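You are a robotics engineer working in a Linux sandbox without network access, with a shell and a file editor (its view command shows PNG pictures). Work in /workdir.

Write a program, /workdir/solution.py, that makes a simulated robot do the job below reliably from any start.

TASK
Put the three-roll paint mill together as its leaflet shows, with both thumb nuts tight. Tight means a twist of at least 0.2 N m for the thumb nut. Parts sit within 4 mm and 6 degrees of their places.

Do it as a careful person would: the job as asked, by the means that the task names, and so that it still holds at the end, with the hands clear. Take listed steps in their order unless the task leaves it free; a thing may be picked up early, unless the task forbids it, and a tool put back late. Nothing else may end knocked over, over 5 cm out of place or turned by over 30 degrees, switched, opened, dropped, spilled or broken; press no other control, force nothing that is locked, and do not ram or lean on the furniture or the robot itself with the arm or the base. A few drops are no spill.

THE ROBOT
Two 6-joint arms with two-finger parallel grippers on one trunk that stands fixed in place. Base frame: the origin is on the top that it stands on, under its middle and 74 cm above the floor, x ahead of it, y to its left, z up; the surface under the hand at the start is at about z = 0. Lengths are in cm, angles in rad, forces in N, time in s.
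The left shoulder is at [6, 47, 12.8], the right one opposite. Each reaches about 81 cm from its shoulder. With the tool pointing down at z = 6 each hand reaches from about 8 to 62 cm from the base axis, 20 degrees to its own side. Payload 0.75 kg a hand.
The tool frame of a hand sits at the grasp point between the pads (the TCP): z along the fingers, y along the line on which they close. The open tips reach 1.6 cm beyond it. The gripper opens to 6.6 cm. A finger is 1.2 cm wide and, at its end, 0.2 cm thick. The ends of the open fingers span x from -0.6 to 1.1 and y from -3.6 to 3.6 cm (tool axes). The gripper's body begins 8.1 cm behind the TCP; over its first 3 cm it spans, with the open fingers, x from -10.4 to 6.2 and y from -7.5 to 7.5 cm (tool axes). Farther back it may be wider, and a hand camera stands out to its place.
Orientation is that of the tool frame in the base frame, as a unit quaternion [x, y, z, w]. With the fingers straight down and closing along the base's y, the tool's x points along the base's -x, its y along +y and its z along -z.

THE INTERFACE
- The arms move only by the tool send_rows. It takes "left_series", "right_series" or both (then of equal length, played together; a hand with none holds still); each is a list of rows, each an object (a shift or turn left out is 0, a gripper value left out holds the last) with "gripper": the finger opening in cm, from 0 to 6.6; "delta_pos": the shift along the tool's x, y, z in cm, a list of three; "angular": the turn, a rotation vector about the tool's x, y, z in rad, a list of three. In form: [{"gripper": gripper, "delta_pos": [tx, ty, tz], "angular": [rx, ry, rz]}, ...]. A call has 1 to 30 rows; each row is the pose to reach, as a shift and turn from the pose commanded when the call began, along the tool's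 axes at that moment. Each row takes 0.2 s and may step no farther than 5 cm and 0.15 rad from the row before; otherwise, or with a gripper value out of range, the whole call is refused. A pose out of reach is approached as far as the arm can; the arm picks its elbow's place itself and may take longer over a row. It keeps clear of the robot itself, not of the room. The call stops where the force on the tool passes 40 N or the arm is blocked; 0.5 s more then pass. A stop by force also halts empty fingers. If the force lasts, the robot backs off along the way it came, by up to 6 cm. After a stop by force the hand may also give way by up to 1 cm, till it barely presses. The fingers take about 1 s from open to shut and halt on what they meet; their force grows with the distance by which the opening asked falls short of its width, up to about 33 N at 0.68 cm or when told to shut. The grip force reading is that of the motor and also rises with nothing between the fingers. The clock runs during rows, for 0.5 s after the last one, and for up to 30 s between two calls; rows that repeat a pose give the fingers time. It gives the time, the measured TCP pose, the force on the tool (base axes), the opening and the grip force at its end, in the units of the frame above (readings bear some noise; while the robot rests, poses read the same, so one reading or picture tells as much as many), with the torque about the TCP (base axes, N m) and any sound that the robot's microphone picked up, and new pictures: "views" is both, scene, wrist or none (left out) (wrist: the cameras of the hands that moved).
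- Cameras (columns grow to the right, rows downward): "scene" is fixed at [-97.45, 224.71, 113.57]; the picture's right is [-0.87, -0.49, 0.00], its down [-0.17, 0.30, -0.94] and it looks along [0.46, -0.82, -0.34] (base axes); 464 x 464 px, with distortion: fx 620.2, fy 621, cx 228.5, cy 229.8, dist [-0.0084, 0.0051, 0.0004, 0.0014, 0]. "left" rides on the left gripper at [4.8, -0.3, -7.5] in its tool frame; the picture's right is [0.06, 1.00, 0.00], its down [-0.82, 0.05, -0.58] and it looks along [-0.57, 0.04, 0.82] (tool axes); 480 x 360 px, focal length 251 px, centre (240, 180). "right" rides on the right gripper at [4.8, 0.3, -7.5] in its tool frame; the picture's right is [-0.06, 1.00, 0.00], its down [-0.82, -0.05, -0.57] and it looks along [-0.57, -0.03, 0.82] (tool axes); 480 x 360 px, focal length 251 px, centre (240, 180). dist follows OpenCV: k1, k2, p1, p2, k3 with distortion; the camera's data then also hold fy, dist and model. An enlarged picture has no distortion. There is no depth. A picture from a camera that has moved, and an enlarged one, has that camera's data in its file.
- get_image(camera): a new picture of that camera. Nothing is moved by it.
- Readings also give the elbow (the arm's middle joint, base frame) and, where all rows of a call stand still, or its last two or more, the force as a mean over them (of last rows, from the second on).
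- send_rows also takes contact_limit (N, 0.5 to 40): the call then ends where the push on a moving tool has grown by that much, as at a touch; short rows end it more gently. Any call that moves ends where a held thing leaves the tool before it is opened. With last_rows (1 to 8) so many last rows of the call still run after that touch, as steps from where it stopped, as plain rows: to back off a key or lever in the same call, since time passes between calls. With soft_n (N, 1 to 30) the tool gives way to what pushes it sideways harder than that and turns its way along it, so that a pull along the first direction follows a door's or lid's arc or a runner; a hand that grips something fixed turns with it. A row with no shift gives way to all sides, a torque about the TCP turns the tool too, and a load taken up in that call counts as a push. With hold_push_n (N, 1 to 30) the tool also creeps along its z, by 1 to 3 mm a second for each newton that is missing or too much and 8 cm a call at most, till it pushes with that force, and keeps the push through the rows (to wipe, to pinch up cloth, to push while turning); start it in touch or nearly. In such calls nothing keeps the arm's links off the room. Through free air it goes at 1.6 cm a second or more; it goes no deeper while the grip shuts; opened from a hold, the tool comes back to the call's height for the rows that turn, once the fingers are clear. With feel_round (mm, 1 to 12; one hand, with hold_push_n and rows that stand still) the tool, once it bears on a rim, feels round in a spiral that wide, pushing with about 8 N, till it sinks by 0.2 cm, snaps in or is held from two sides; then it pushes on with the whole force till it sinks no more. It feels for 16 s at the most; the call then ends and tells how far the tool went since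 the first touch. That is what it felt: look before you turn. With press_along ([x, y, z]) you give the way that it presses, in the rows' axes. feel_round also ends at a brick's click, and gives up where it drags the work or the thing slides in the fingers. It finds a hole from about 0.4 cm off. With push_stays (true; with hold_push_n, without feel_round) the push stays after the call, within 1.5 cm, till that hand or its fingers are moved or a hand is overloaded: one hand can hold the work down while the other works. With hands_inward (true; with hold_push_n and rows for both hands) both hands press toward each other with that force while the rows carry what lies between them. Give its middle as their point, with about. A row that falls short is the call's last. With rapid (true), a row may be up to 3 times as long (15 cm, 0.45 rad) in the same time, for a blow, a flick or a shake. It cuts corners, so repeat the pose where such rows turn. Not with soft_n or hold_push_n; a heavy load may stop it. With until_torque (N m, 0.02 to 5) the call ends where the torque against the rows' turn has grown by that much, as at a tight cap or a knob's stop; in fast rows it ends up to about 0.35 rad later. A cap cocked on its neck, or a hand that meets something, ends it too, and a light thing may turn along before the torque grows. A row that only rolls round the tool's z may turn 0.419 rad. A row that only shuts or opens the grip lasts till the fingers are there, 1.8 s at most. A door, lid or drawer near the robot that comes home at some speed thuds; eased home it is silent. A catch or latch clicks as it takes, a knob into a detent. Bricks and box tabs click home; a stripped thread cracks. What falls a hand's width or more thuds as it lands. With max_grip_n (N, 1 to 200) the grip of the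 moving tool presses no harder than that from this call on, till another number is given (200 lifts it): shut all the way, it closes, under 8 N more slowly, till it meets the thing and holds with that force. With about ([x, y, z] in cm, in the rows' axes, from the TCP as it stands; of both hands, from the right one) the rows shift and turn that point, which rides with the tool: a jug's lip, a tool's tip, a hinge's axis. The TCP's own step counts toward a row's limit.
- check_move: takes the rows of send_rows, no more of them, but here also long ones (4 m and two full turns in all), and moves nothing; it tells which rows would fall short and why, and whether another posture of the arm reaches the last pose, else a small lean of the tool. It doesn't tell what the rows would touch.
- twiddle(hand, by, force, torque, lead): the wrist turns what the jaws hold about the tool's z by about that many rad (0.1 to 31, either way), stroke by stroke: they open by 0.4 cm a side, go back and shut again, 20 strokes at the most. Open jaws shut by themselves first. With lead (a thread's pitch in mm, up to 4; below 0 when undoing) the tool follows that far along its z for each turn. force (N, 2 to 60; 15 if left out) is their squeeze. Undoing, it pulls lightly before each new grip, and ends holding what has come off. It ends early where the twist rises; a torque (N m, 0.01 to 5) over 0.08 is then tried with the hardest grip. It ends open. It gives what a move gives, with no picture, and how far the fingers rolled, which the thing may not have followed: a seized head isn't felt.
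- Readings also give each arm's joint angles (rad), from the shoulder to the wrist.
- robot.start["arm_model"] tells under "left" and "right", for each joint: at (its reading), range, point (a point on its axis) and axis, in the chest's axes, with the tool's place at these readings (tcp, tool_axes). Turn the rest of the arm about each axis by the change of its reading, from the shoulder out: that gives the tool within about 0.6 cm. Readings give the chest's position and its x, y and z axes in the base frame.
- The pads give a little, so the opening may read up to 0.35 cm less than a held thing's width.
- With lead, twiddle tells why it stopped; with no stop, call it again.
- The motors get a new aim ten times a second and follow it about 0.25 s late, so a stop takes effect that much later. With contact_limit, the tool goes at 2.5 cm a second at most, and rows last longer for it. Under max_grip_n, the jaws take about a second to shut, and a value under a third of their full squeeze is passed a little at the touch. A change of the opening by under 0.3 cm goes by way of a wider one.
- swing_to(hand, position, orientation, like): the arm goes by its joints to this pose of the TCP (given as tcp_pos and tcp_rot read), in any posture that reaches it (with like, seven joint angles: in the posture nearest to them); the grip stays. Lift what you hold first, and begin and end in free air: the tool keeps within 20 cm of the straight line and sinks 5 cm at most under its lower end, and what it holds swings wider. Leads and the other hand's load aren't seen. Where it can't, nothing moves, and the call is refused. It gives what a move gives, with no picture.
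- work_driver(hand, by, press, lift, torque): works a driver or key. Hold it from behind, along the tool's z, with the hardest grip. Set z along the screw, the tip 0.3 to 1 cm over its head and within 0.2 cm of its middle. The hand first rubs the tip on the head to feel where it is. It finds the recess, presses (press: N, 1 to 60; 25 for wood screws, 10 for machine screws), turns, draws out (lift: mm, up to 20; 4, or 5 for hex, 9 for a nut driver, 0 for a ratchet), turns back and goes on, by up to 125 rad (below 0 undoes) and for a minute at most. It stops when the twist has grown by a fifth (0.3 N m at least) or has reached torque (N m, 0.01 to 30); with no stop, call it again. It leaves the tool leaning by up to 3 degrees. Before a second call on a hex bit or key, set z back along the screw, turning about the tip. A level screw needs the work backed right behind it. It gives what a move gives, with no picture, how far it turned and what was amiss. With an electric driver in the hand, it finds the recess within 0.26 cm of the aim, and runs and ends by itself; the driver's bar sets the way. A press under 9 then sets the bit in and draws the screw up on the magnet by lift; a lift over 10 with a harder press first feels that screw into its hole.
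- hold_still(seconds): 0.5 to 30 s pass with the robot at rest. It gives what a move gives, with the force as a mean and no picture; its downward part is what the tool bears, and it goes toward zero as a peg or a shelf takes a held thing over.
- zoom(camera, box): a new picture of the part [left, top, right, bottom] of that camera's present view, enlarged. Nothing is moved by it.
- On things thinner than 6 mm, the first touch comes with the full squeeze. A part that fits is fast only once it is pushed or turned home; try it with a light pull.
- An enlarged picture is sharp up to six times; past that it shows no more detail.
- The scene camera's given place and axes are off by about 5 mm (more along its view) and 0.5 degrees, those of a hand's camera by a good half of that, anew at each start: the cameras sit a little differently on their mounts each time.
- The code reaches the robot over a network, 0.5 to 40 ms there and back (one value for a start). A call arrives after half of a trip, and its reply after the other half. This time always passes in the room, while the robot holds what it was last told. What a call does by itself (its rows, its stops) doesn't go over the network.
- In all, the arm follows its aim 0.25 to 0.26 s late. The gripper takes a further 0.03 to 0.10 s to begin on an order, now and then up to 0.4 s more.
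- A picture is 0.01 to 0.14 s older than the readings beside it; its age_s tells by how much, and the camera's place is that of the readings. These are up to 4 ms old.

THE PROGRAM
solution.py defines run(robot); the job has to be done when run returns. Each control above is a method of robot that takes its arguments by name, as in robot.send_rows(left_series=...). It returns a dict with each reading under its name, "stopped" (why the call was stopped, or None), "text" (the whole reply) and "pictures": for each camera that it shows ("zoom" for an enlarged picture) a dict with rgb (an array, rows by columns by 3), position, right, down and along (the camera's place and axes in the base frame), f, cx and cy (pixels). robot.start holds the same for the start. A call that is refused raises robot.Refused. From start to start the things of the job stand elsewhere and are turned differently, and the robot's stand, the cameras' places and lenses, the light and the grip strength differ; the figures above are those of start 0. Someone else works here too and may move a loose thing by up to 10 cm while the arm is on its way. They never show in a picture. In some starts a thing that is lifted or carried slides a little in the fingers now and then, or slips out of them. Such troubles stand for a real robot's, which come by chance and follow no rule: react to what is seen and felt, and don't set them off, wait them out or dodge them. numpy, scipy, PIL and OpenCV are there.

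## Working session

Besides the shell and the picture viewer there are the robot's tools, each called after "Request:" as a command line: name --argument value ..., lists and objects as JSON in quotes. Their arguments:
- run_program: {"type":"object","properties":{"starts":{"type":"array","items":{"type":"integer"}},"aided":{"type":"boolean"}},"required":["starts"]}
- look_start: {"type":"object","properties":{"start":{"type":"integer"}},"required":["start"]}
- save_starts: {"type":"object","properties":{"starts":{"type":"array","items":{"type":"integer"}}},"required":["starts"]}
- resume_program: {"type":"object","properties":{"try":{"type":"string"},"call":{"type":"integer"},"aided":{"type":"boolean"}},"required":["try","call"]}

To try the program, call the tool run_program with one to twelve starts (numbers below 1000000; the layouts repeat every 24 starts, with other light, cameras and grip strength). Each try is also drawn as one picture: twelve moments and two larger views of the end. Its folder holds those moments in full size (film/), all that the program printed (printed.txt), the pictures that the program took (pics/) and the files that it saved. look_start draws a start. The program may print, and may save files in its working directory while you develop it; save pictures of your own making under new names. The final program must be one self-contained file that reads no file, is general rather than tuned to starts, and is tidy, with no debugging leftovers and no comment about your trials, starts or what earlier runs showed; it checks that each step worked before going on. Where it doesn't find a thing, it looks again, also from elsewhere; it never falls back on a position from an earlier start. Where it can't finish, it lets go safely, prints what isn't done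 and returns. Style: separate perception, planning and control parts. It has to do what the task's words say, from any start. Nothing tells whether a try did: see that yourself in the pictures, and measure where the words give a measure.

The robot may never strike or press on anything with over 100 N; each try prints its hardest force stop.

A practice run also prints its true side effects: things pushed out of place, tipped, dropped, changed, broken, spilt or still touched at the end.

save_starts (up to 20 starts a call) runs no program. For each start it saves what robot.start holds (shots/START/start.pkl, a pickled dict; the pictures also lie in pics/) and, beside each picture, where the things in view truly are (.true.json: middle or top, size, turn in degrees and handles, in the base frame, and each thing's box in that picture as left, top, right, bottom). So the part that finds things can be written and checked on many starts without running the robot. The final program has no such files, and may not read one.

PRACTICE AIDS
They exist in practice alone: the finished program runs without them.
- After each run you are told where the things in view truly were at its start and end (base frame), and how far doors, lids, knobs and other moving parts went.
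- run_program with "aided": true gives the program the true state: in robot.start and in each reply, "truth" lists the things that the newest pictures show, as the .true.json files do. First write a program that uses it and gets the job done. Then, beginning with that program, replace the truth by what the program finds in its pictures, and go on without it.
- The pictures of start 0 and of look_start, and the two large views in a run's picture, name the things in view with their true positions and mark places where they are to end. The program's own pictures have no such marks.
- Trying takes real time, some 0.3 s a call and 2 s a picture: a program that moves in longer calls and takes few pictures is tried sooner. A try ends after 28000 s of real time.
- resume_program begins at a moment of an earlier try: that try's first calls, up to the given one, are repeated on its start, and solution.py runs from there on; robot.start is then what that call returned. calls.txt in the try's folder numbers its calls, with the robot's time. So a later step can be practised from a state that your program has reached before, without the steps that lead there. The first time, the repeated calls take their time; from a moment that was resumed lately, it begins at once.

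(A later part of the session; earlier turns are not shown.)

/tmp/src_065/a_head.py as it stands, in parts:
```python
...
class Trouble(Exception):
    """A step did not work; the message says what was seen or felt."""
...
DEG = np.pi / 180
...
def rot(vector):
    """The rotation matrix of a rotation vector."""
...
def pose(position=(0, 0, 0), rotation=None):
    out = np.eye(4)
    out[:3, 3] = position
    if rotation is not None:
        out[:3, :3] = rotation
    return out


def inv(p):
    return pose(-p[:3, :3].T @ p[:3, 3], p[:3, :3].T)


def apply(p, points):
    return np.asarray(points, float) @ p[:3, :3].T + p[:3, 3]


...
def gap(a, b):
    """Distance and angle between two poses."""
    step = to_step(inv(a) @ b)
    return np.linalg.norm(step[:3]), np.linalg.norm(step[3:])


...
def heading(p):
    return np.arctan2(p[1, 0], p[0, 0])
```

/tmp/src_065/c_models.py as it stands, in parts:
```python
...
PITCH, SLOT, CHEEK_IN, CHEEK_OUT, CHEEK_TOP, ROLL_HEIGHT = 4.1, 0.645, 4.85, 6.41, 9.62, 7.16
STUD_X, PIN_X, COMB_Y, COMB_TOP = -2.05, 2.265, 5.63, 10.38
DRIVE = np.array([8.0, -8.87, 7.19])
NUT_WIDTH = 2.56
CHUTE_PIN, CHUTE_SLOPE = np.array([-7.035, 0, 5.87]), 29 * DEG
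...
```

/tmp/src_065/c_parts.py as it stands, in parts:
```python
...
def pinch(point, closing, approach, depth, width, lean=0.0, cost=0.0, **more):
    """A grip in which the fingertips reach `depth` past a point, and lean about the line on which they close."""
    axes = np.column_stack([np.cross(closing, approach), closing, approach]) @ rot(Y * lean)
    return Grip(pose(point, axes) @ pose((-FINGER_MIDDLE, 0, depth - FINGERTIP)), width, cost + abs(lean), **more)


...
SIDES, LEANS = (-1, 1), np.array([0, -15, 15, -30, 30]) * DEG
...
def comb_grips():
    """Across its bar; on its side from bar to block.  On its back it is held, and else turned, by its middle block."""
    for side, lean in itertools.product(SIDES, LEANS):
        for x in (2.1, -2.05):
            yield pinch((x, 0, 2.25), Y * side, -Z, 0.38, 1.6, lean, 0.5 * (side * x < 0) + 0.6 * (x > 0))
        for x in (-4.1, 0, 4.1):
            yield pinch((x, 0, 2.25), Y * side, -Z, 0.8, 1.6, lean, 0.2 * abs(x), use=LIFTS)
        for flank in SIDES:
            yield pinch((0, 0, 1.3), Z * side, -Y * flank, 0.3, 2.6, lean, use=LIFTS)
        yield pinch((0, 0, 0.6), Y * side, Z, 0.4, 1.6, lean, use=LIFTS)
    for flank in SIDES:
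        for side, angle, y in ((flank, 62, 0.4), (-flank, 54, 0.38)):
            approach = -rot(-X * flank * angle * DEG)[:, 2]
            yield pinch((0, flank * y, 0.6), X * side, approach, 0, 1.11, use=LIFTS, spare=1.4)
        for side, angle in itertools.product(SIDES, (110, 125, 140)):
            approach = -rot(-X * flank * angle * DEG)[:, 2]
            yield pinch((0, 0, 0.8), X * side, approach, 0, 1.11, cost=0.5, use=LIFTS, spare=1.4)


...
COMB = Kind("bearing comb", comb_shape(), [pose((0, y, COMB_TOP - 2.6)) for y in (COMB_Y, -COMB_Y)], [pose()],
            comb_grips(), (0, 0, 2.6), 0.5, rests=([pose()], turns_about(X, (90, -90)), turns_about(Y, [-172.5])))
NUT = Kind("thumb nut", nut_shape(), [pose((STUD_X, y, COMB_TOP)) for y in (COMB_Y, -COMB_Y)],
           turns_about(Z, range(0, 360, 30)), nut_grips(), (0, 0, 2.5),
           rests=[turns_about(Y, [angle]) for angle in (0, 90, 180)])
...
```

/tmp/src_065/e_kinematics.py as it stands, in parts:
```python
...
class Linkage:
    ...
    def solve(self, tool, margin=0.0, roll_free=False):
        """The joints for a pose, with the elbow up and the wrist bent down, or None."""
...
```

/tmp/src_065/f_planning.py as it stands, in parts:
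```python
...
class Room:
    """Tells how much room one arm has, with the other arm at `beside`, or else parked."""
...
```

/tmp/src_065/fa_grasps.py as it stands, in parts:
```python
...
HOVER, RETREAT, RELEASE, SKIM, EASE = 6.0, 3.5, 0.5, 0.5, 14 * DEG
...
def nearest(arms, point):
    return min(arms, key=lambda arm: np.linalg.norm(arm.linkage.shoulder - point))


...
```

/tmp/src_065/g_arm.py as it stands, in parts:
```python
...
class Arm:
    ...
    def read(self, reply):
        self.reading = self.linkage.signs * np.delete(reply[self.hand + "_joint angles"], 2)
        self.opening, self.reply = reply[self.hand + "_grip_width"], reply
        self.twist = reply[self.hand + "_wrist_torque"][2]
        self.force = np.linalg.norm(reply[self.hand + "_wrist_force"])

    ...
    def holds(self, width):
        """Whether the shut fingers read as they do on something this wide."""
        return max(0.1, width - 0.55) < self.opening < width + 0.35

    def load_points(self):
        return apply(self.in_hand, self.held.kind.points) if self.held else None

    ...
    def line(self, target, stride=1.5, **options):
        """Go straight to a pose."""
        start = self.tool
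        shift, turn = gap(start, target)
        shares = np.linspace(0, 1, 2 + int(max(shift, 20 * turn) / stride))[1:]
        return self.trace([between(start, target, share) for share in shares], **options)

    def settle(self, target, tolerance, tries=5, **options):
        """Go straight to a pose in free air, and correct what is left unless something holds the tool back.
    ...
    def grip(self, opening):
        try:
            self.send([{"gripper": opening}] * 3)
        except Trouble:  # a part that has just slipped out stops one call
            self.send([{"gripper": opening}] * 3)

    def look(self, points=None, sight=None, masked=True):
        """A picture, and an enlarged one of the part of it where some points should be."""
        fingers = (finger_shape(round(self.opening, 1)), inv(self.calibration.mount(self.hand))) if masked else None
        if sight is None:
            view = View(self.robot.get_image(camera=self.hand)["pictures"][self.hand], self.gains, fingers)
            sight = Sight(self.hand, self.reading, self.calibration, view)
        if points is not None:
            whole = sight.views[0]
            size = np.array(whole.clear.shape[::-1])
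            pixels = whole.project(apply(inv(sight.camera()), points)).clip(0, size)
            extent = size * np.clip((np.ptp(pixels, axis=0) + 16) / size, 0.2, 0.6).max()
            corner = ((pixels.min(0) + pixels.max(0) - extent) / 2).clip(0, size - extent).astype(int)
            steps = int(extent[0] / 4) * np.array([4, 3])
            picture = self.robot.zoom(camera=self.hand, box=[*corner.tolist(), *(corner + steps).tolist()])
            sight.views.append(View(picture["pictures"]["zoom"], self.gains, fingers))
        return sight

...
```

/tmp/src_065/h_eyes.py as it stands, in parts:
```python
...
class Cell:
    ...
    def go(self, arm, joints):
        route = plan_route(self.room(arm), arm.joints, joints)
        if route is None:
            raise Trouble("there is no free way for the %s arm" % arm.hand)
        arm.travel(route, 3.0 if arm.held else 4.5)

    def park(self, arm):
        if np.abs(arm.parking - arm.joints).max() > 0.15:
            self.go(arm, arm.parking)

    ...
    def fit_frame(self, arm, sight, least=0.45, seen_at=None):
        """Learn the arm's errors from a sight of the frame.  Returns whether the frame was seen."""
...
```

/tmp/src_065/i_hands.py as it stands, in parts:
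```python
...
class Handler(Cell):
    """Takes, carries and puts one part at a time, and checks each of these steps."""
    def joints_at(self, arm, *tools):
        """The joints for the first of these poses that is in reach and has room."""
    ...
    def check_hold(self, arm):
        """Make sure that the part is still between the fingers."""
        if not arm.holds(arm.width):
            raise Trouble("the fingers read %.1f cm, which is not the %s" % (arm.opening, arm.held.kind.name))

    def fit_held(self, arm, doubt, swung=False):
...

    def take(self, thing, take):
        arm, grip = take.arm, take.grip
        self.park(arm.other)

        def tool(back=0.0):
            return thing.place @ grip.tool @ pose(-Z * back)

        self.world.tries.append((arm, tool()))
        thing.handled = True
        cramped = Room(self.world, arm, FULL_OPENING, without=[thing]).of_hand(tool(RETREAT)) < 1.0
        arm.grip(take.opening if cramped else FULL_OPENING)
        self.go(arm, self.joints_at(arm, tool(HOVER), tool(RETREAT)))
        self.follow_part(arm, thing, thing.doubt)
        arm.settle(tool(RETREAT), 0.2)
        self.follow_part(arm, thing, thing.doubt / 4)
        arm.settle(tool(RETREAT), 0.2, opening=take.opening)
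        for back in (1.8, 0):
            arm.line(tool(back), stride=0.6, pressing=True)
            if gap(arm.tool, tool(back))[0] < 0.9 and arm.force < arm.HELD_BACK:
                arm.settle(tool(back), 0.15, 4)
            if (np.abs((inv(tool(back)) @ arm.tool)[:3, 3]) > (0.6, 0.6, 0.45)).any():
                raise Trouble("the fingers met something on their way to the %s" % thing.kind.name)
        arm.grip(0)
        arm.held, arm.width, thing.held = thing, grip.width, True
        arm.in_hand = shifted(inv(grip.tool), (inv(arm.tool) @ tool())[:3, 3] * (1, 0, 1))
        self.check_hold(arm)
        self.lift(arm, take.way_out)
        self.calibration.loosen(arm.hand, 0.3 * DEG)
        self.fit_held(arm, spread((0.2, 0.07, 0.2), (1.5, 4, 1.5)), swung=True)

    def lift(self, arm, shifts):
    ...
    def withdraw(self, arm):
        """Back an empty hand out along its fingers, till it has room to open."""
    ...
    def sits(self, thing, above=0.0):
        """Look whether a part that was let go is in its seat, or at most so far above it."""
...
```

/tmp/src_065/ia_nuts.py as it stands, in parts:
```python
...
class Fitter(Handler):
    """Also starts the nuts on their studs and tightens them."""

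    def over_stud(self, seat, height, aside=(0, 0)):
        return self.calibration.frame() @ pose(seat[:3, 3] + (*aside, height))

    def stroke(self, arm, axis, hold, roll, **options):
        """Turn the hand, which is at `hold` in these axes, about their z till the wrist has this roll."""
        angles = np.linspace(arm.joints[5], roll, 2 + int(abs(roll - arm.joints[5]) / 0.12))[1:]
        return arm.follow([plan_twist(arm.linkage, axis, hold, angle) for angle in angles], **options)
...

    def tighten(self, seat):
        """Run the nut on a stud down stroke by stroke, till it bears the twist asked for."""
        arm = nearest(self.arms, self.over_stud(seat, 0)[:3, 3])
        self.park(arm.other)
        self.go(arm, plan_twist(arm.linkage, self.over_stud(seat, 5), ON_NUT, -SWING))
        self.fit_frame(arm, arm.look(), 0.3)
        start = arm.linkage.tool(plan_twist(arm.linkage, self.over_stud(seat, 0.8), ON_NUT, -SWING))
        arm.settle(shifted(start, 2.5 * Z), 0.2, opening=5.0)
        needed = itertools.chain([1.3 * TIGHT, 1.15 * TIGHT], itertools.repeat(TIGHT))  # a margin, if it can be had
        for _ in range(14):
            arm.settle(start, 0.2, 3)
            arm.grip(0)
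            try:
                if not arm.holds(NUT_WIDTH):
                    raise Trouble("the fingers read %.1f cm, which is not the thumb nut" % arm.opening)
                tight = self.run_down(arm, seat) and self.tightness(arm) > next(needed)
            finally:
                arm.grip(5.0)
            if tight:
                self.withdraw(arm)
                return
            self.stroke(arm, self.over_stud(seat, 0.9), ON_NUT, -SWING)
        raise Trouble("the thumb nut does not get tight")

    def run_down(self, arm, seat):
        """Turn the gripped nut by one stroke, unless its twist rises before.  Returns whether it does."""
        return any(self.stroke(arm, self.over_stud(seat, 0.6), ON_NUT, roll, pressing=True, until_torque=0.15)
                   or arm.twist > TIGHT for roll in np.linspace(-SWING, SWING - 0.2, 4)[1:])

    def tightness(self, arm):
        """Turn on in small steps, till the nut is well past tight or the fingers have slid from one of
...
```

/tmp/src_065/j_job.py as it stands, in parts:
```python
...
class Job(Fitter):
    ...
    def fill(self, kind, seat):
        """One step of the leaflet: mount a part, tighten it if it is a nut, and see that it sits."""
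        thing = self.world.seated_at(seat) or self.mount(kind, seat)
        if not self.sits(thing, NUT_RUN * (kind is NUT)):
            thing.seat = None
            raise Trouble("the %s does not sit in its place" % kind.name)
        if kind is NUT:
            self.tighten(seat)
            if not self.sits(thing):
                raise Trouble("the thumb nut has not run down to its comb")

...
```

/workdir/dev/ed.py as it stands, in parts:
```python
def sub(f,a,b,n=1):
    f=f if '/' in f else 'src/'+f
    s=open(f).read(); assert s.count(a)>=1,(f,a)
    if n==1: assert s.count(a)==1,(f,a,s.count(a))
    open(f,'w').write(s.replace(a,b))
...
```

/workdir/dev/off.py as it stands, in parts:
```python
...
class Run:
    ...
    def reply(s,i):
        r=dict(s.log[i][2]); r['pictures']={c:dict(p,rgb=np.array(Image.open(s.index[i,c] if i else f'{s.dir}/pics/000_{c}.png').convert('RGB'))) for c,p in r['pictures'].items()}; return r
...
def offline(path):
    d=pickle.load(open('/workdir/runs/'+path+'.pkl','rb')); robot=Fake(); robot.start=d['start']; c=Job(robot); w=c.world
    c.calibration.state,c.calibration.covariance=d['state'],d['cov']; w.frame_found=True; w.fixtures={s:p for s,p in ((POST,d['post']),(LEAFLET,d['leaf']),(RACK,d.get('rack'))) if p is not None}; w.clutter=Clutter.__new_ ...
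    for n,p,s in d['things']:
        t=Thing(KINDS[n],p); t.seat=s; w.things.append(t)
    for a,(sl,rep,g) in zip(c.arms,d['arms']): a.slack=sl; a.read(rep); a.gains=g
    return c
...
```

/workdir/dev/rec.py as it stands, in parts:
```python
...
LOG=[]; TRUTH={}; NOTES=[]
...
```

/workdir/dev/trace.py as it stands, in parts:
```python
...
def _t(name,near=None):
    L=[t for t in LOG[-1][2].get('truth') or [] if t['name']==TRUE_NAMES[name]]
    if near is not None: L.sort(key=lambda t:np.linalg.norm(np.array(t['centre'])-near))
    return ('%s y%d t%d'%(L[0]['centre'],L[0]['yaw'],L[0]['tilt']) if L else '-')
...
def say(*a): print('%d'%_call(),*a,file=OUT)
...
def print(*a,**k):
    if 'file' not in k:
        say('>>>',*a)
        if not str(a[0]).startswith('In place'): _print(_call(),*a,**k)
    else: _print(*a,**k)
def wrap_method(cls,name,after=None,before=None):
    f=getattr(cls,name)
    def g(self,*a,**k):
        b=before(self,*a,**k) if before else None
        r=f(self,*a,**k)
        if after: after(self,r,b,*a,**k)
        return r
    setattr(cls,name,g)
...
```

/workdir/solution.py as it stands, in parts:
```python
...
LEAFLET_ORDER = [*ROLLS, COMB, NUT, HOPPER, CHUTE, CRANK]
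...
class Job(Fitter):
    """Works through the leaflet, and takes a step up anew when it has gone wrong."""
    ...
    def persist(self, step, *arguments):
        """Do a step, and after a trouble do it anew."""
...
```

View /tmp/sheet.png

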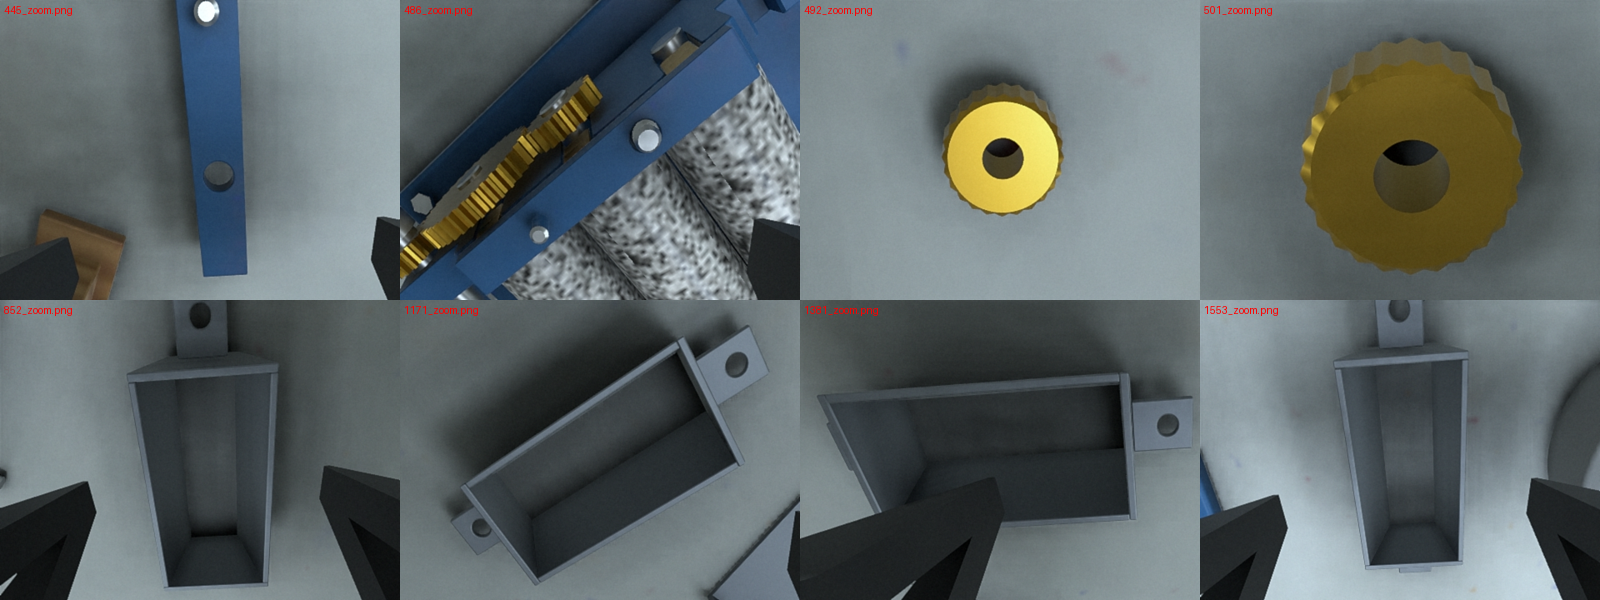

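```bash
cd /workdir; python3 - <<'E'
exec(open('dev/ed.py').read())
sub('src/i_hands.py','''        for back in (1.8, 0):
            arm.line(tool(back), stride=0.6, pressing=True)
            if gap(arm.tool, tool(back))[0] < 0.9 and arm.force < arm.HELD_BACK:
                arm.settle(tool(back), 0.15, 4)
            if (np.abs((inv(tool(back)) @ arm.tool)[:3, 3]) > (0.6, 0.6, 0.45)).any():
                raise Trouble("the fingers met something on their way to the %s" % thing.kind.name)
        arm.grip(0)
''','''        self.reach_in(arm, tool(), thing.kind)
        arm.grip(0)
''')
sub('src/i_hands.py','''    def take(self, thing, take):
''','''    def reach_in(self, arm, tool, kind, short=0.45):
        """Bring the open fingers round a part, along their axis, and at most so far short of the tool's pose."""
        for aim in (tool @ pose(-1.8 * Z), tool):
            arm.line(aim, stride=0.6, pressing=True)
            if gap(arm.tool, aim)[0] < 0.9 and arm.force < arm.HELD_BACK:
                arm.settle(aim, 0.15, 4)
            if (np.abs((inv(aim) @ arm.tool)[:3, 3]) > (0.6, 0.6, short)).any():
                raise Trouble("the fingers met something on their way to the %s" % kind.name)

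    def take(self, thing, take):
''')
sub('src/ia_nuts.py','''    def tighten(self, seat):
''','''    def square_comb(self, seat):
        """Pinch the comb under a nut together with its cheek, which is as wide, so that the two are flush.
        The hopper's holes only fit the pins of combs that are clamped like that."""
        side, frame = np.sign(seat[1, 3]), self.calibration.frame()
        spot = (PITCH / 2 + 0.65 * side, COMB_Y * side, CHEEK_TOP)  # between two rolls, and off the large gear
        arm, opening = nearest(self.arms, apply(frame, spot)), COMB_WIDTH + 1.2
        self.park(arm.other)
        joints = self.joints_at(arm, *(frame @ pinch(spot, Y * way, -Z, 0.45 - HOVER, 0).tool for way in SIDES))
        tool = inv(frame) @ arm.linkage.tool(joints) @ pose(HOVER * Z)
        self.go(arm, joints)
        self.fit_frame(arm, arm.look(), 0.3)
        arm.settle(self.calibration.frame() @ tool @ pose(-RETREAT * Z), 0.2, opening=opening)
        self.fit_frame(arm, arm.look(), 0.3)
        self.reach_in(arm, self.calibration.frame() @ tool, COMB, 0.3)
        with arm.squeezing(COMB_WIDTH, COMB.name, opening):
            arm.grip(0)
        self.withdraw(arm)

    def tighten(self, seat):
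''')
sub('src/ia_nuts.py','''            arm.grip(0)
            try:
                if not arm.holds(NUT_WIDTH):
                    raise Trouble("the fingers read %.1f cm, which is not the thumb nut" % arm.opening)
                tight = self.run_down(arm, seat) and self.tightness(arm) > next(needed)
            finally:
                arm.grip(5.0)
''','''            with arm.squeezing(NUT_WIDTH, NUT.name, 5.0):
                tight = self.run_down(arm, seat) and self.tightness(arm) > next(needed)
''')
sub('src/ia_nuts.py','"""Also starts the nuts on their studs and tightens them."""','"""Also starts the nuts on their studs, and clamps the combs with them."""')
sub('src/g_arm.py','''    def look(self, points=None''','''    @contextlib.contextmanager
    def squeezing(self, width, name, opening):
        """Shut the fingers on something that stays where it is, and open them again whatever comes."""
        try:
            self.grip(0)
            self.check_width(width, name)
            yield
        finally:
            self.grip(opening)

    def look(self, points=None''')
sub('src/g_arm.py','''    def load_points(self):''','''    def check_width(self, width, name):
        if not self.holds(width):
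            raise Trouble("the fingers read %.1f cm, which is not the %s" % (self.opening, name))

    def load_points(self):''')
sub('src/i_hands.py','''        if not arm.holds(arm.width):
            raise Trouble("the fingers read %.1f cm, which is not the %s" % (arm.opening, arm.held.kind.name))
''','''        arm.check_width(arm.width, arm.held.kind.name)
''')
sub('src/c_models.py','NUT_WIDTH = 2.56','COMB_WIDTH, NUT_WIDTH = 1.6, 2.56')
sub('src/j_job.py','''            self.tighten(seat)
''','''            self.square_comb(seat)
            self.tighten(seat)
''')
s=open('src/c_parts.py').read()
s=s.replace('-Z, 0.38, 1.6, lean','-Z, 0.38, COMB_WIDTH, lean').replace('-Z, 0.8, 1.6, lean','-Z, 0.8, COMB_WIDTH, lean').replace('Z, 0.4, 1.6, lean','Z, 0.4, COMB_WIDTH, lean')
open('src/c_parts.py','w').write(s)
E
cat > dev/x_skew.py <<'E'
# dev: let go of the combs inward and skewed, and measure them round the squaring
_home=Handler.push_home
def _skewed(c,arm,seat,short):
    _home(c,arm,seat,short)
    if arm.held.kind is COMB:
        s=np.sign(seat[1,3])*SKEW; stud=c.calibration.frame()@pose((STUD_X,seat[1,3],COMB_TOP))
        arm.line(stud@pose((0,-s*0.2,0),rot(-Z*s*3.0*DEG))@inv(stud)@arm.tool,pressing=True)
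Handler.push_home=_skewed
SKEW=1
E
cat >> dev/trace.py <<'E'
def _pin(c,seat,tag):
    th=[t for t in c.world.things if t.kind is COMB and t.seat is not None and t.seat[1,3]*seat[1,3]>0][0]
    if MEASURE_PINS:
        c.sits(th); p=inv(c.calibration.frame())@th.place; s=np.sign(seat[1,3])
        say('  PIN',tag,'out %.2f'%(s*apply(p,(PIN_X,0,3))[1]-COMB_Y),'yaw %.1f'%(s*heading(p)/DEG),'true',_t('bearing comb',th.centre))
MEASURE_PINS=True
wrap_method(Fitter,'square_comb',lambda c,r,b,seat:_pin(c,seat,'after'),lambda c,seat:_pin(c,seat,'before'))
wrap_method(Handler,'reach_in',lambda c,r,b,arm,tool,kind,*a: a and say('   reached',(inv(tool)@arm.tool)[:3,3],arm.joints,arm.reply[arm.hand+'_wrist_force']))
wrap_method(Arm,'check_width',lambda arm,r,b,w,name: arm.held is None and w==COMB_WIDTH and say('   pinch w',arm.opening,arm.reply[arm.hand+'_gripper_force'],arm.reply[arm.hand+'_wrist_force'],arm.reply[arm.hand+'_tcp_pos'],LOG[-2][2].get(arm.hand+'_tcp_pos')))
E
awk 'length>120{print FILENAME": "FNR}' src/*.py
python3 - <<'E'
exec(open('/workdir/dev/off.py').read())
for run in ('065_start2023','064_start2020','065_start2026')+tuple(os.path.basename(d) for d in glob.glob('/workdir/runs/05[2-7]_start1[0-9][0-9]') if int(d.split('start')[1])%24==2)[:1]:
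    c=offline(run+'/ck6'); frame=c.calibration.frame(); print(run,frame[:2,3])
    for seat in NUT.seats:
        side=np.sign(seat[1,3]); spot=(PITCH/2+0.65*side,COMB_Y*side,CHEEK_TOP); arm=nearest(c.arms,apply(frame,spot))
        for way in SIDES:
            t=frame@pinch(spot,Y*way,-Z,0.45,0).tool; j=arm.linkage.solve(t,0.03)
            print(' ',side,arm.hand,way,j, None if j is None else ('%.2f %.2f %.2f'%(Room(c.world,arm,2.8)(j),Room(c.world,arm,2.8,without=[x for x in c.world.things if x.kind is COMB])(j),Room(c.world,arm,6.6)(arm.linkage.solve(t@pose(-6*Z))))))
E
```

```text
065_start2023 [33.34 -3.74]
  1.0 left -1 [-0.99  0.71  0.9   0.    1.54  2.15] 0.15 0.15 3.15
  1.0 left 1 [-0.98  0.73  0.86  0.    1.55 -0.98] 0.19 0.19 2.79
  -1.0 right -1 [ 0.93  0.43  1.37  0.    1.34 -2.22] 0.17 0.17 3.73
  -1.0 right 1 [0.91 0.45 1.34 0.   1.35 0.91] 0.15 0.15 3.73
064_start2020 [33.84 -8.62]
  1.0 right -1 [ 0.97  0.67  0.96  0.    1.51 -2.18] 0.15 0.15 3.57
  1.0 right 1 [0.96 0.7  0.92 0.   1.53 0.95] 0.19 0.19 3.27
  -1.0 right -1 [ 0.85  0.32  1.55  0.    1.28 -2.3 ] 0.19 0.19 3.73
  -1.0 right 1 [0.83 0.33 1.52 0.   1.28 0.83] 0.15 0.15 3.73
065_start2026 [32.74 -3.89]
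  1.0 left -1 [-1.    0.7   0.91  0.    1.53  2.15] 0.17 0.17 3.26
  1.0 left 1 [-0.99  0.72  0.87  0.    1.55 -0.98] 0.19 0.19 2.92
  -1.0 right -1 [ 0.93  0.41  1.4   0.    1.33 -2.2 ] 0.20 0.20 3.73
  -1.0 right 1 [0.92 0.43 1.37 0.   1.34 0.93] 0.15 0.15 3.73
052_start122 [ 34.19 -13.83]
  1.0 right -1 [ 0.91  0.51  1.24  0.    1.39 -2.25] 0.15 0.15 3.73
  1.0 right 1 [0.89 0.53 1.21 0.   1.4  0.88] 0.20 0.20 3.73
  -1.0 right -1 [ 0.75  0.21  1.71  0.    1.22 -2.41] 0.19 0.19 3.73
  -1.0 right 1 [0.74 0.23 1.68 0.   1.23 0.72] 0.17 0.17 3.73
```

```bash
cd /workdir; python3 - <<'E'
exec(open('dev/ed.py').read())
sub('src/ia_nuts.py','0.45 - HOVER, 0).tool for way in SIDES))','0.45 - HOVER, 0).tool for way in (1, -1)))')
sub('src/ia_nuts.py','''            arm.grip(0)
        self.withdraw(arm)
''','''            arm.grip(0)  # time for the arm to give way sideways
        self.withdraw(arm)
''')
sub('dev/x_skew.py','SKEW=1\n','''SKEW=1 if np.random.default_rng().random()<0.7 else -1
say('SKEW',SKEW)
del LEAFLET_ORDER[-2:]
def _assemble(self):
    self.persist(self.prepare); self.persist(self.clear_frame)
    while self.pending:
        self.persist(self.fill,*self.pending[0]); print("In place:",self.pending.pop(0)[0].name)
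Job.assemble=_assemble
''')
E
grep -n "LEAFLET_ORDER" src/*.py dev/trace.py; awk 'length>120{print FILENAME": "FNR}' src/*.py; python3 dev/build.py rec trace x_skew; cd /tmp && mkdir -p imp && cd imp && python3 -c "
exec(open('/workdir/solution.py').read()); print('ok')"
```

```text
src/c_parts.py:177:LEAFLET_ORDER = [*ROLLS, COMB, NUT, HOPPER, CHUTE, CRANK]
src/j_job.py:13:        self.pending = [(kind, seat) for kind in LEAFLET_ORDER for seat in kind.seats]
dev/trace.py:30:    names={k.shape:k.name for k in LEAFLET_ORDER}; names.update({FRAME:'frame',POST:'post',RACK:'rack'})
dev/trace.py:79:        t=Thing([k for k in LEAFLET_ORDER if k.name==n][0],p); t.seat=s; w.things.append(t)
-1 ok
```

Request:
run_program --starts '[3013,1006,4010,4012]' --aided true

```text
start 3013: the program ran to its end; ended at 1286 s after 764 calls; force stops 0; side effects: none; picture: runs/067_start3013/film.png
truly, at the start (base frame, cm): two-gear roll middle [34.9, 17.5, 3.4], turned -90.0 degrees; brass-gear roll middle [21.5, 8.2, 2.3], turned -3.0 degrees; black-gear roll middle [47.1, 3.5, 2.0], turned 78.0 degrees; bearing comb middle [41.3, -24.8, 1.9], turned -22.0 degrees; bearing comb middle [25.3, -28.1, 1.9], turned 115.0 degrees; steel hopper middle [14.5, -14.8, 2.0], turned -34.0 degrees; steel apron chute middle [42.2, -41.8, 0.9], turned 23.0 degrees; roll mill crank middle [33.4, -34.0, 5.1], turned 90.0 degrees; thumb nut middle [49.4, -29.7, 0.8], turned -93.0 degrees; thumb nut middle [25.1, -40.6, 0.8], turned 67.0 degrees; steel barrel middle [33.4, 40.5, 3.1], turned -90.0 degrees; leaflet middle [59.7, 53.0, 13.3], turned -90.0 degrees; piston middle [32.4, 32.5, 4.1], turned -90.0 degrees; palm knob middle [23.9, 34.0, 1.2], turned 90.0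 degrees; tube socket middle [40.9, 72.0, 2.1], turned -90.0 degrees; yoke middle [33.4, 72.8, 1.6], turned -90.0 degrees
truly, at the end (base frame, cm): two-gear roll middle [33.4, -4.1, 7.3], turned -90.0 degrees; brass-gear roll middle [37.5, -4.4, 7.3], turned -90.0 degrees; black-gear roll middle [29.3, -3.6, 7.3], turned -90.0 degrees; bearing comb middle [33.4, 1.6, 9.8], turned -90.0 degrees; bearing comb middle [33.4, -9.6, 9.8], turned -89.0 degrees; steel hopper middle [35.7, -3.9, 11.5], turned -90.0 degrees; steel apron chute middle [42.2, -41.8, 0.9], turned 23.0 degrees; roll mill crank middle [33.4, -34.0, 5.1], turned 90.0 degrees; thumb nut middle [31.3, 1.6, 11.3], turned -149.0 degrees; thumb nut middle [31.4, -9.6, 11.3], turned -20.0 degrees; piston middle [32.4, 32.5, 4.1], turned -90.0 degrees; palm knob middle [23.9, 34.0, 1.2], turned 90.0 degrees
764 The mill is put together and both nuts are tight.
764 cpu 73

start 1006: the program ran to its end; ended at 1375 s after 812 calls; force stops 0; side effects: none; picture: runs/067_start1006/film.png
truly, at the start (base frame, cm): two-gear roll middle [42.5, 26.0, 2.3], turned 177.0 degrees; brass-gear roll middle [44.3, 9.7, 2.3], turned -5.0 degrees; black-gear roll middle [19.9, 18.9, 2.0], turned 106.0 degrees; bearing comb middle [16.4, -14.3, 1.9], turned 130.0 degrees; bearing comb middle [29.5, -19.6, 1.9], turned 39.0 degrees; steel hopper middle [43.4, -20.3, 2.0], turned 155.0 degrees; steel apron chute middle [54.7, -40.7, 0.9], turned -118.0 degrees; roll mill crank middle [33.4, -34.0, 5.1], turned 90.0 degrees; thumb nut middle [40.0, -29.0, 0.8], turned -152.0 degrees; thumb nut middle [17.2, -37.4, 0.8], turned 13.0 degrees; piston middle [32.4, 32.5, 4.1], turned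 -90.0 degrees; leaflet middle [65.0, -2.3, 13.3], turned -91.0 degrees; palm knob middle [23.9, 34.0, 1.2], turned 90.0 degrees; steel barrel middle [33.4, 40.5, 3.1], turned -90.0 degrees; brass screw cap middle [24.4, 41.0, 0.8], turned 90.0 degrees
truly, at the end (base frame, cm): two-gear roll middle [33.4, -4.1, 7.3], turned -90.0 degrees; brass-gear roll middle [37.5, -4.5, 7.3], turned -90.0 degrees; black-gear roll middle [29.3, -3.5, 7.3], turned -90.0 degrees; bearing comb middle [33.4, -9.6, 9.8], turned -90.0 degrees; bearing comb middle [33.4, 1.6, 9.8], turned -90.0 degrees; steel hopper middle [35.7, -3.9, 11.5], turned 90.0 degrees; steel apron chute middle [54.7, -40.7, 0.9], turned -118.0 degrees; roll mill crank middle [33.4, -34.0, 5.1], turned 90.0 degrees; thumb nut middle [31.3, 1.6, 11.3], turned -22.0 degrees; thumb nut middle [31.3, -9.6, 11.3], turned 20.0 degrees; steel barrel middle [33.4, 40.5, 3.1], turned -90.0 degrees; brass screw cap middle [24.4, 41.0, 0.8], turned 90.0 degrees; piston middle [32.4, 32.5, 4.1], turned -90.0 degrees; palm knob middle [23.9, 34.0, 1.2], turned 90.0 degrees; leaflet middle [59.8, 53.0, 13.3], turned -90.0 degrees; brass nozzle middle [23.9, 69.2, 2.9], turned -90.0 degrees
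812 The mill is put together and both nuts are tight.
812 cpu 70

start 4010: the program ran to its end; ended at 1233 s after 759 calls; force stops 0; side effects: none; picture: runs/067_start4010/film.png
truly, at the start (base frame, cm): two-gear roll middle [18.5, 6.6, 2.3], turned 95.0 degrees; brass-gear roll middle [50.7, 13.1, 2.3], turned 169.0 degrees; black-gear roll middle [17.1, -8.4, 2.5], turned 7.0 degrees; bearing comb middle [20.2, -57.0, 1.9], turned -118.0 degrees; bearing comb middle [40.2, -49.8, 1.9], turned -146.0 degrees; steel hopper middle [47.8, -26.7, 2.0], turned 64.0 degrees; steel apron chute middle [9.8, -21.8, 0.9], turned -92.0 degrees; roll mill crank middle [33.4, -44.0, 5.1], turned 90.0 degrees; thumb nut middle [22.2, -34.3, 0.8], turned 135.0 degrees; thumb nut middle [39.6, -36.8, 0.8], turned -167.0 degrees; brass nozzle middle [23.9, 59.2, 2.9], turned -90.0 degrees; steel barrel middle [33.4, 30.5, 3.1], turned -90.0 degrees; empty paint tube middle [23.9, 65.2, 4.5], turned -90.0 degrees; yoke middle [33.4, 62.8, 1.6], turned -90.0 degrees; brass screw cap middle [24.4, 31.0, 0.8], turned 90.0 degrees; tube socket middle [40.9, 62.0, 2.1], turned -90.0 degrees
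truly, at the end (base frame, cm): two-gear roll middle [33.5, -13.9, 7.3], turned -90.0 degrees; brass-gear roll middle [37.5, -14.4, 7.3], turned -90.0 degrees; black-gear roll middle [29.3, -13.3, 7.3], turned -90.0 degrees; bearing comb middle [33.4, -19.6, 9.8], turned -89.0 degrees; bearing comb middle [33.4, -8.4, 9.8], turned -90.0 degrees; steel hopper middle [35.6, -13.9, 11.5], turned 90.0 degrees; steel apron chute middle [9.8, -21.8, 0.9], turned -92.0 degrees; roll mill crank middle [33.4, -44.0, 5.1], turned 90.0 degrees; thumb nut middle [31.4, -8.4, 11.3], turned 55.0 degrees; thumb nut middle [31.4, -19.6, 11.3], turned 128.0 degrees; steel barrel middle [33.4, 30.5, 3.1], turned -90.0 degrees; leaflet middle [59.8, 43.0, 13.3], turned -90.0 degrees; brass screw cap middle [24.4, 31.0, 0.8], turned 90.0 degrees; piston middle [32.4, 22.5, 4.1], turned -90.0 degrees; palm knob middle [23.9, 24.0, 1.2], turned 90.0 degrees
414 Trouble: the thumb nut does not show where it was
759 The mill is put together and both nuts are tight.
759 cpu 76

start 4012: the program ran to its end; ended at 1396 s after 839 calls; force stops 0; side effects: none; picture: runs/067_start4012/film.png
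truly, at the start (base frame, cm): two-gear roll middle [34.9, 12.5, 3.4], turned -90.0 degrees; brass-gear roll middle [20.2, 4.5, 2.3], turned -24.0 degrees; black-gear roll middle [53.2, 6.7, 2.0], turned -96.0 degrees; bearing comb middle [22.1, -44.7, 1.9], turned 179.0 degrees; bearing comb middle [12.3, -11.1, 1.9], turned -62.0 degrees; steel hopper middle [46.9, -9.5, 2.0], turned -104.0 degrees; steel apron chute middle [51.5, -52.0, 0.9], turned -117.0 degrees; roll mill crank middle [33.4, -39.0, 5.1], turned 90.0 degrees; thumb nut middle [26.6, -20.5, 0.8], turned 121.0 degrees; piston middle [32.4, 27.5, 4.1], turned -90.0 degrees; palm knob middle [23.9, 29.0, 1.2], turned 90.0 degrees; steel barrel middle [33.4, 35.5, 3.1], turned -90.0 degrees; leaflet middle [64.0, -11.4, 13.3], turned -92.0 degrees; brass screw cap middle [24.4, 36.0, 0.8], turned 90.0 degrees
truly, at the end (base frame, cm): two-gear roll middle [33.4, -9.0, 7.3], turned -90.0 degrees; brass-gear roll middle [37.5, -9.5, 7.3], turned -90.0 degrees; black-gear roll middle [29.3, -8.5, 7.3], turned -90.0 degrees; bearing comb middle [33.4, -14.6, 9.8], turned -90.0 degrees; bearing comb middle [33.4, -3.4, 9.8], turned -90.0 degrees; steel hopper middle [35.7, -8.9, 11.5], turned -90.0 degrees; steel apron chute middle [51.5, -52.0, 0.9], turned -117.0 degrees; roll mill crank middle [33.4, -39.0, 5.1], turned 90.0 degrees; thumb nut middle [31.3, -14.6, 11.3], turned 155.0 degrees; thumb nut middle [31.3, -3.4, 11.3], turned -152.0 degrees; steel barrel middle [33.4, 35.5, 3.1], turned -90.0 degrees; brass screw cap middle [24.4, 36.0, 0.8], turned 90.0 degrees; leaflet middle [59.8, 48.0, 13.3], turned -90.0 degrees; piston middle [32.4, 27.5, 4.1], turned -90.0 degrees; palm knob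 middle [23.9, 29.0, 1.2], turned 90.0 degrees
773 Trouble: the hopper does not go into its place
839 The mill is put together and both nuts are tight.
839 cpu 79
```

```bash
cd /workdir; for r in runs/067*; do echo $r; grep -h "SKEW\|PIN\|reached\|pinch w\|STOP" $r/trace.txt | grep -v "torque" | cut -c1-170; done; awk '/TAKE hopper/{f=1} f' runs/067_start4012/trace.txt | cut -c1-175 | head -90
```

```text
runs/067_start1006
-1 SKEW 1
448   PIN before out -0.15 yaw -0.7 true [33.4, 1.5, 9.8] y-91 t0
462    reached [-0.05 -0.03 -0.1 ] [-0.97  0.77  0.78 -0.    1.59 -0.96] [-6.4, 11.3, 1.6]
463    pinch w 1.58 22.6 [-8.3, 12.6, 1.1] [36.85, 2.19, 10.58] [36.96, 2.15, 10.6]
472   PIN after out -0.01 yaw 0.6 true [33.4, 1.6, 9.8] y-90 t0
663   PIN before out -0.10 yaw -1.3 true [33.4, -9.6, 9.8] y-89 t0
671    reached [ 0.03 -0.04 -0.1 ] [0.9  0.44 1.35 0.   1.35 0.91] [-6.0, -6.3, 0.0]
672    pinch w 1.58 21.8 [-4.6, -6.6, 0.2] [35.37, -9.8, 10.66] [35.37, -9.85, 10.63]
681   PIN after out -0.04 yaw -0.0 true [33.4, -9.6, 9.8] y-90 t0
runs/067_start3013
-1 SKEW 1
468   PIN before out -0.13 yaw -1.5 true [33.4, 1.6, 9.8] y-92 t0
478    reached [ 0.02 -0.02  0.  ] [-0.97  0.76  0.81 -0.    1.58 -0.97] [3.4, -2.9, 5.2]
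479    pinch w 1.59 30.1 [2.7, -2.7, 6.2] [36.55, 2.03, 10.59] [36.63, 1.97, 10.64]
488   PIN after out 0.01 yaw -0.3 true [33.4, 1.6, 9.8] y-90 t0
623   PIN before out -0.12 yaw -2.1 true [33.4, -9.6, 9.8] y-88 t0
631    reached [0.04 0.03 0.02] [0.9  0.44 1.35 0.   1.35 0.9 ] [1.5, 2.7, 4.0]
632    pinch w 1.59 30.0 [2.3, 0.4, 3.3] [35.44, -9.42, 10.51] [35.45, -9.34, 10.53]
641   PIN after out -0.02 yaw -0.3 true [33.4, -9.6, 9.8] y-89 t0
runs/067_start4010
-1 SKEW 1
476   PIN before out -0.06 yaw -0.8 true [33.4, -8.4, 9.8] y-91 t0
486    reached [ 0.1  -0.    0.04] [0.9  0.53 1.2  0.   1.41 0.88] [-3.9, -3.1, 0.2]
487    pinch w 1.58 30.2 [-6.5, -6.6, -0.7] [36.72, -9.58, 10.85] [36.71, -9.6, 10.87]
496   PIN after out 0.01 yaw -0.1 true [33.4, -8.4, 9.8] y-90 t0
621   PIN before out -0.22 yaw -2.5 true [33.4, -19.5, 9.8] y-87 t0
630    reached [-0.01  0.   -0.05] [ 0.74  0.23  1.68 -0.    1.23  0.72] [4.8, 2.9, -1.1]
631    pinch w 1.58 29.9 [3.8, 2.0, -0.2] [35.23, -20.53, 10.89] [35.27, -20.51, 10.88]
640   PIN after out -0.01 yaw -0.5 true [33.4, -19.6, 9.8] y-89 t0
runs/067_start4012
-1 SKEW 1
459   PIN before out -0.10 yaw -2.4 true [33.4, -3.4, 9.8] y-92 t0
469    reached [0.09 0.04 0.06] [0.96 0.69 0.93 0.01 1.51 0.95] [3.4, 3.8, 3.2]
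470    pinch w 1.59 30.7 [-5.5, -7.6, 0.4] [36.68, -4.01, 10.58] [36.76, -3.92, 10.57]
479   PIN after out -0.01 yaw -0.1 true [33.4, -3.4, 9.8] y-90 t0
607   PIN before out -0.11 yaw -2.2 true [33.4, -14.6, 9.8] y-88 t0
619    reached [0.04 0.   0.09] [ 0.84  0.33  1.53 -0.    1.28  0.83] [6.0, 7.1, -0.4]
620    pinch w 1.59 30.9 [6.0, 4.8, -0.7] [35.5, -15.24, 10.67] [35.48, -15.19, 10.67]
629   PIN after out -0.03 yaw -0.1 true [33.4, -14.6, 9.8] y-90 t0
709 TAKE hopper right slant 0 at [ 0.   -4.23  3.  ] open 2.24 cost 0.2 out [[0.0, 0.0, 8.0]]
714    measure s0.70 n1121 d[0.   0.01 0.  ] [ 0.  -0.2 -0. ] a0.95 [47.33 -8.92  2.03] y-103 true [46.9, -9.5, 2.0] y-104 t0
717    measure s0.72 n1009 d[-0.03 -0.02  0.02] [0.1 0.3 0.2] a0.96 [47.29 -8.93  2.05] y-103 true [46.9, -9.5, 2.0] y-104 t0
727    held s0.87 n323 d[ 0.05 -0.02 -0.01] [ 0.  -0.   0.1] w 0.17 [47.11 -8.96  9.69] y-102 true [46.7, -9.5, 9.7] y-103 t1
729    held s0.87 n316 d[ 0.    0.01 -0.  ] [-0.2 -0.1  0. ] w 0.17 [36.08 -8.61 21.67] y-90 true [35.8, -9.1, 21.7] y-91 t1
729    frame True s0.51 n84 d[-0.47  0.11 -0.08] [-0.1  0.4  0.4]
731    held s0.84 n303 d[-0.    0.01 -0.02] [ 0.2 -0.1 -0. ] w 0.17 [35.91 -8.61 13.1 ] y-89 true [35.2, -8.9, 13.1] y-90 t0
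731    frame False s0.01 n15 d[-0. -0.  0.] [ 0.  0. -0.]
731  SEAT short 0.0 [0.84 0.35 1.33 0.   1.46 0.84]
734     push [0.  0.  1.5] -> [0.11 0.19 1.73] [1.8, 1.0, 2.5]
735     push [-0.07 -0.11  1.18] -> [ 0.01 -0.02  1.38] [6.2, 8.2, 0.9]
736     push [-0.07 -0.1   0.83] -> [0.14 0.09 1.38] [5.2, 6.4, 2.4]
738     rub [-0.15 -0.15  0.75] -> [ 0.1  -0.06  1.46] [4.3, 3.5, 3.2]
740     rub [-0.21 -0.12  0.75] -> [ 0.04 -0.01  1.44] [5.2, 5.6, 4.0]
742     rub [-0.23 -0.11  0.65] -> [ 0.07 -0.15  1.38] [2.5, 1.0, 2.8]
743    held s0.81 n308 d[-0.01 -0.    0.02] [-0.2 -0.   0.1] w 0.17 [36.04 -8.76 12.64] y-89 true [35.3, -9.0, 12.6] y-90 t0
743    misfit left 1.40 across 0.18 angle 0.8
746    held s0.84 n297 d[0.01 0.   0.01] [ 0.1  0.  -0.1] w 0.17 [36.19 -8.66 13.35] y-90 true [35.5, -8.9, 13.3] y-90 t0
746    frame False s0.00 n8 d[ 0. -0.  0.] [-0. -0. -0.]
748     push [0.   0.   1.54] -> [0.05 0.14 1.64] [0.7, 0.6, 2.4]
749     push [-0.03 -0.08  1.09] -> [0.07 0.07 1.45] [5.2, 6.5, 0.7]
750     push [-0.07 -0.12  0.9 ] -> [0.11 0.12 1.45] [6.1, 7.3, 3.6]
752     rub [-0.14 -0.2   0.82] -> [-0.16  0.1   1.41] [3.9, 1.6, 1.3]
754     rub [-0.04 -0.26  0.7 ] -> [-0.03 -0.06  1.3 ] [2.4, 2.9, 1.1]
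756     rub [-0.03 -0.22  0.51] -> [ 0.1  -0.04  1.39] [5.0, 5.5, 4.3]
757    held s0.79 n306 d[-0.   -0.01  0.01] [-0.3 -0.1  0. ] w 0.17 [36.09 -8.66 12.63] y-89 true [35.4, -8.9, 12.6] y-90 t0
757    misfit left 1.39 across 0.11 angle 0.7
760    held s0.82 n303 d[-0.01  0.01  0.02] [ 0.2  0.  -0. ] w 0.17 [35.84 -8.43 13.28] y-89 true [35.1, -8.7, 13.2] y-89 t0
760    frame False s0.00 n14 d[ 0.  0. -0.] [ 0. -0. -0.]
762     push [0.   0.   1.45] -> [ 0.16 -0.05  1.44] [1.6, 1.7, 2.1]
763     push [-0.09  0.03  0.89] -> [ 0.16 -0.04  1.33] [3.2, 1.7, 11.7]
765     rub [-0.19  0.05  0.7 ] -> [-0.06  0.03  1.48] [3.6, 2.5, 3.5]
767     rub [-0.15  0.03  0.77] -> [-0.07  0.    1.41] [2.2, 1.1, 2.3]
769     rub [-0.11  0.03  0.62] -> [-0.05 -0.03  1.42] [1.5, 0.2, 3.3]
770    held s0.79 n307 d[-0.01 -0.    0.01] [-0.1 -0.   0.1] w 0.17 [35.93 -8.64 12.68] y-89 true [35.2, -8.9, 12.6] y-90 t0
770    misfit left 1.44 across 0.09 angle 0.7
773    held s0.85 n300 d[0.01 0.01 0.02] [ 0.2 -0.1 -0.1] w 0.17 [36.08 -8.56 13.33] y-89 true [35.4, -8.8, 13.2] y-90 t0
773    frame False s0.01 n15 d[-0. -0.  0.] [-0.  0.  0.]
773 >>> Trouble: the hopper does not go into its place
775  SET DOWN [ 26. -32.   0.] up [0. 0. 1.] slant 0
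778    held s0.88 n310 d[ 0.01 -0.01  0.02] [0.  0.1 0.1] w 0.17 [ 25.97 -31.6    7.4 ] y-90 true [25.2, -31.8, 7.4] y-90 t1
780     push [0.   0.   1.28] -> [0.07 0.07 1.25] [2.1, 0.7, 2.0]
781     push [-0.04 -0.04  0.7 ] -> [0.09 0.   0.66] [1.0, -0.7, 3.0]
782     push [-0.1  -0.04  0.11] -> [0.04 0.11 0.19] [1.4, -0.8, 1.9]
783     push [-0.12 -0.11 -0.36] -> [0.01 0.1  0.03] [-5.5, 0.2, 18.1]
784     push [-0.13 -0.17 -0.52] -> [0.05 0.12 0.03] [-6.8, -2.0, 24.1]
795   refind hopper True [0.62, 0.62, 0.47] [ 26.11 -31.78   2.03] y-90 up [0. 0. 1.] moved 0.1 true [25.3, -32.1, 2.0] y-90 t0
795    misfit left -9.21 across 25.22 angle 0.6
795 TAKE hopper right slant 0 at [ 0.  -1.5  3.1] open 6.6 cost 0.0 out [[0.0, 0.0, 5.0]]
799    measure s0.69 n1028 d[-0.03 -0.09 -0.01] [-0.4 -0.  -0.1] a0.68 [ 26.08 -31.87   2.02] y-90 true [25.3, -32.1, 2.0] y-90 t0
804    measure s0.71 n1090 d[ 0.05 -0.01  0.07] [-0.1 -0.2  0. ] a0.56 [ 26.12 -31.88   2.09] y-90 true [25.3, -32.1, 2.0] y-90 t0
815    held s0.89 n464 d[-0.06 -0.03 -0.03] [0.2 0.8 1. ] w 4.49 [ 26.15 -31.93   6.84] y-89 true [25.3, -32.1, 6.8] y-89 t1
818    held s0.84 n467 d[-0.   -0.   -0.01] [-0.1  0.  -0. ] w 4.49 [36.12 -8.72 20.93] y-89 true [35.3, -8.9, 20.9] y-90 t1
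818    frame True s0.81 n135 d[ 0.5  -0.14  0.15] [ 0.1 -0.5 -0.3]
821    held s0.87 n459 d[-0. -0. -0.] [ 0.   0.1 -0. ] w 4.49 [36.09 -8.75 13.16] y-90 true [35.7, -9.2, 13.3] y-90 t0
821    frame True s0.89 n126 d[ 0.    0.03 -0.02] [ 0.1  0.1 -0.2]
821  SEAT short 0.0 [ 0.9   0.43  1.19 -0.02  1.52 -0.66]
823     push [0.  0.  1.5] -> [-0.04  0.04  1.47] [1.2, 1.0, 2.5]
824     push [ 0.02 -0.03  0.92] -> [-0.01  0.    0.89] [0.6, 0.2, 1.7]
825     push [ 0.03 -0.03  0.34] -> [-0.01  0.    0.33] [1.8, 1.7, 2.3]
826     push [ 0.04 -0.03 -0.22] -> [0.01 0.03 0.15] [0.7, 2.1, 10.9]
827     push [ 0.03 -0.05 -0.4 ] -> [0.02 0.04 0.16] [1.8, 4.0, 13.1]
828    held s0.90 n453 d[-0.   -0.02 -0.01] [-0.4  0.1 -0. ] w 4.49 [36.01 -8.57 11.39] y-89 true [35.7, -8.9, 11.5] y-90 t0
828    misfit left 0.15 across 0.01 angle 0.2
834    frame True s0.78 n205 d[-0.05  0.09  0.03] [ 0.1 -0.1  0.2]
836    measure s0.87 n960 d[0.07 0.07 0.1 ] [ 0.3 -0.1  0.1] a0.46 [36.07 -8.52 11.34] y-89 true [35.7, -8.9, 11.5] y-90 t0
836    misfit left 0.10 across 0.09 angle 0.4
836 >>> In place: hopper
839 >>> The mill is put together and both nuts are tight.
839 >>> cpu 79
```

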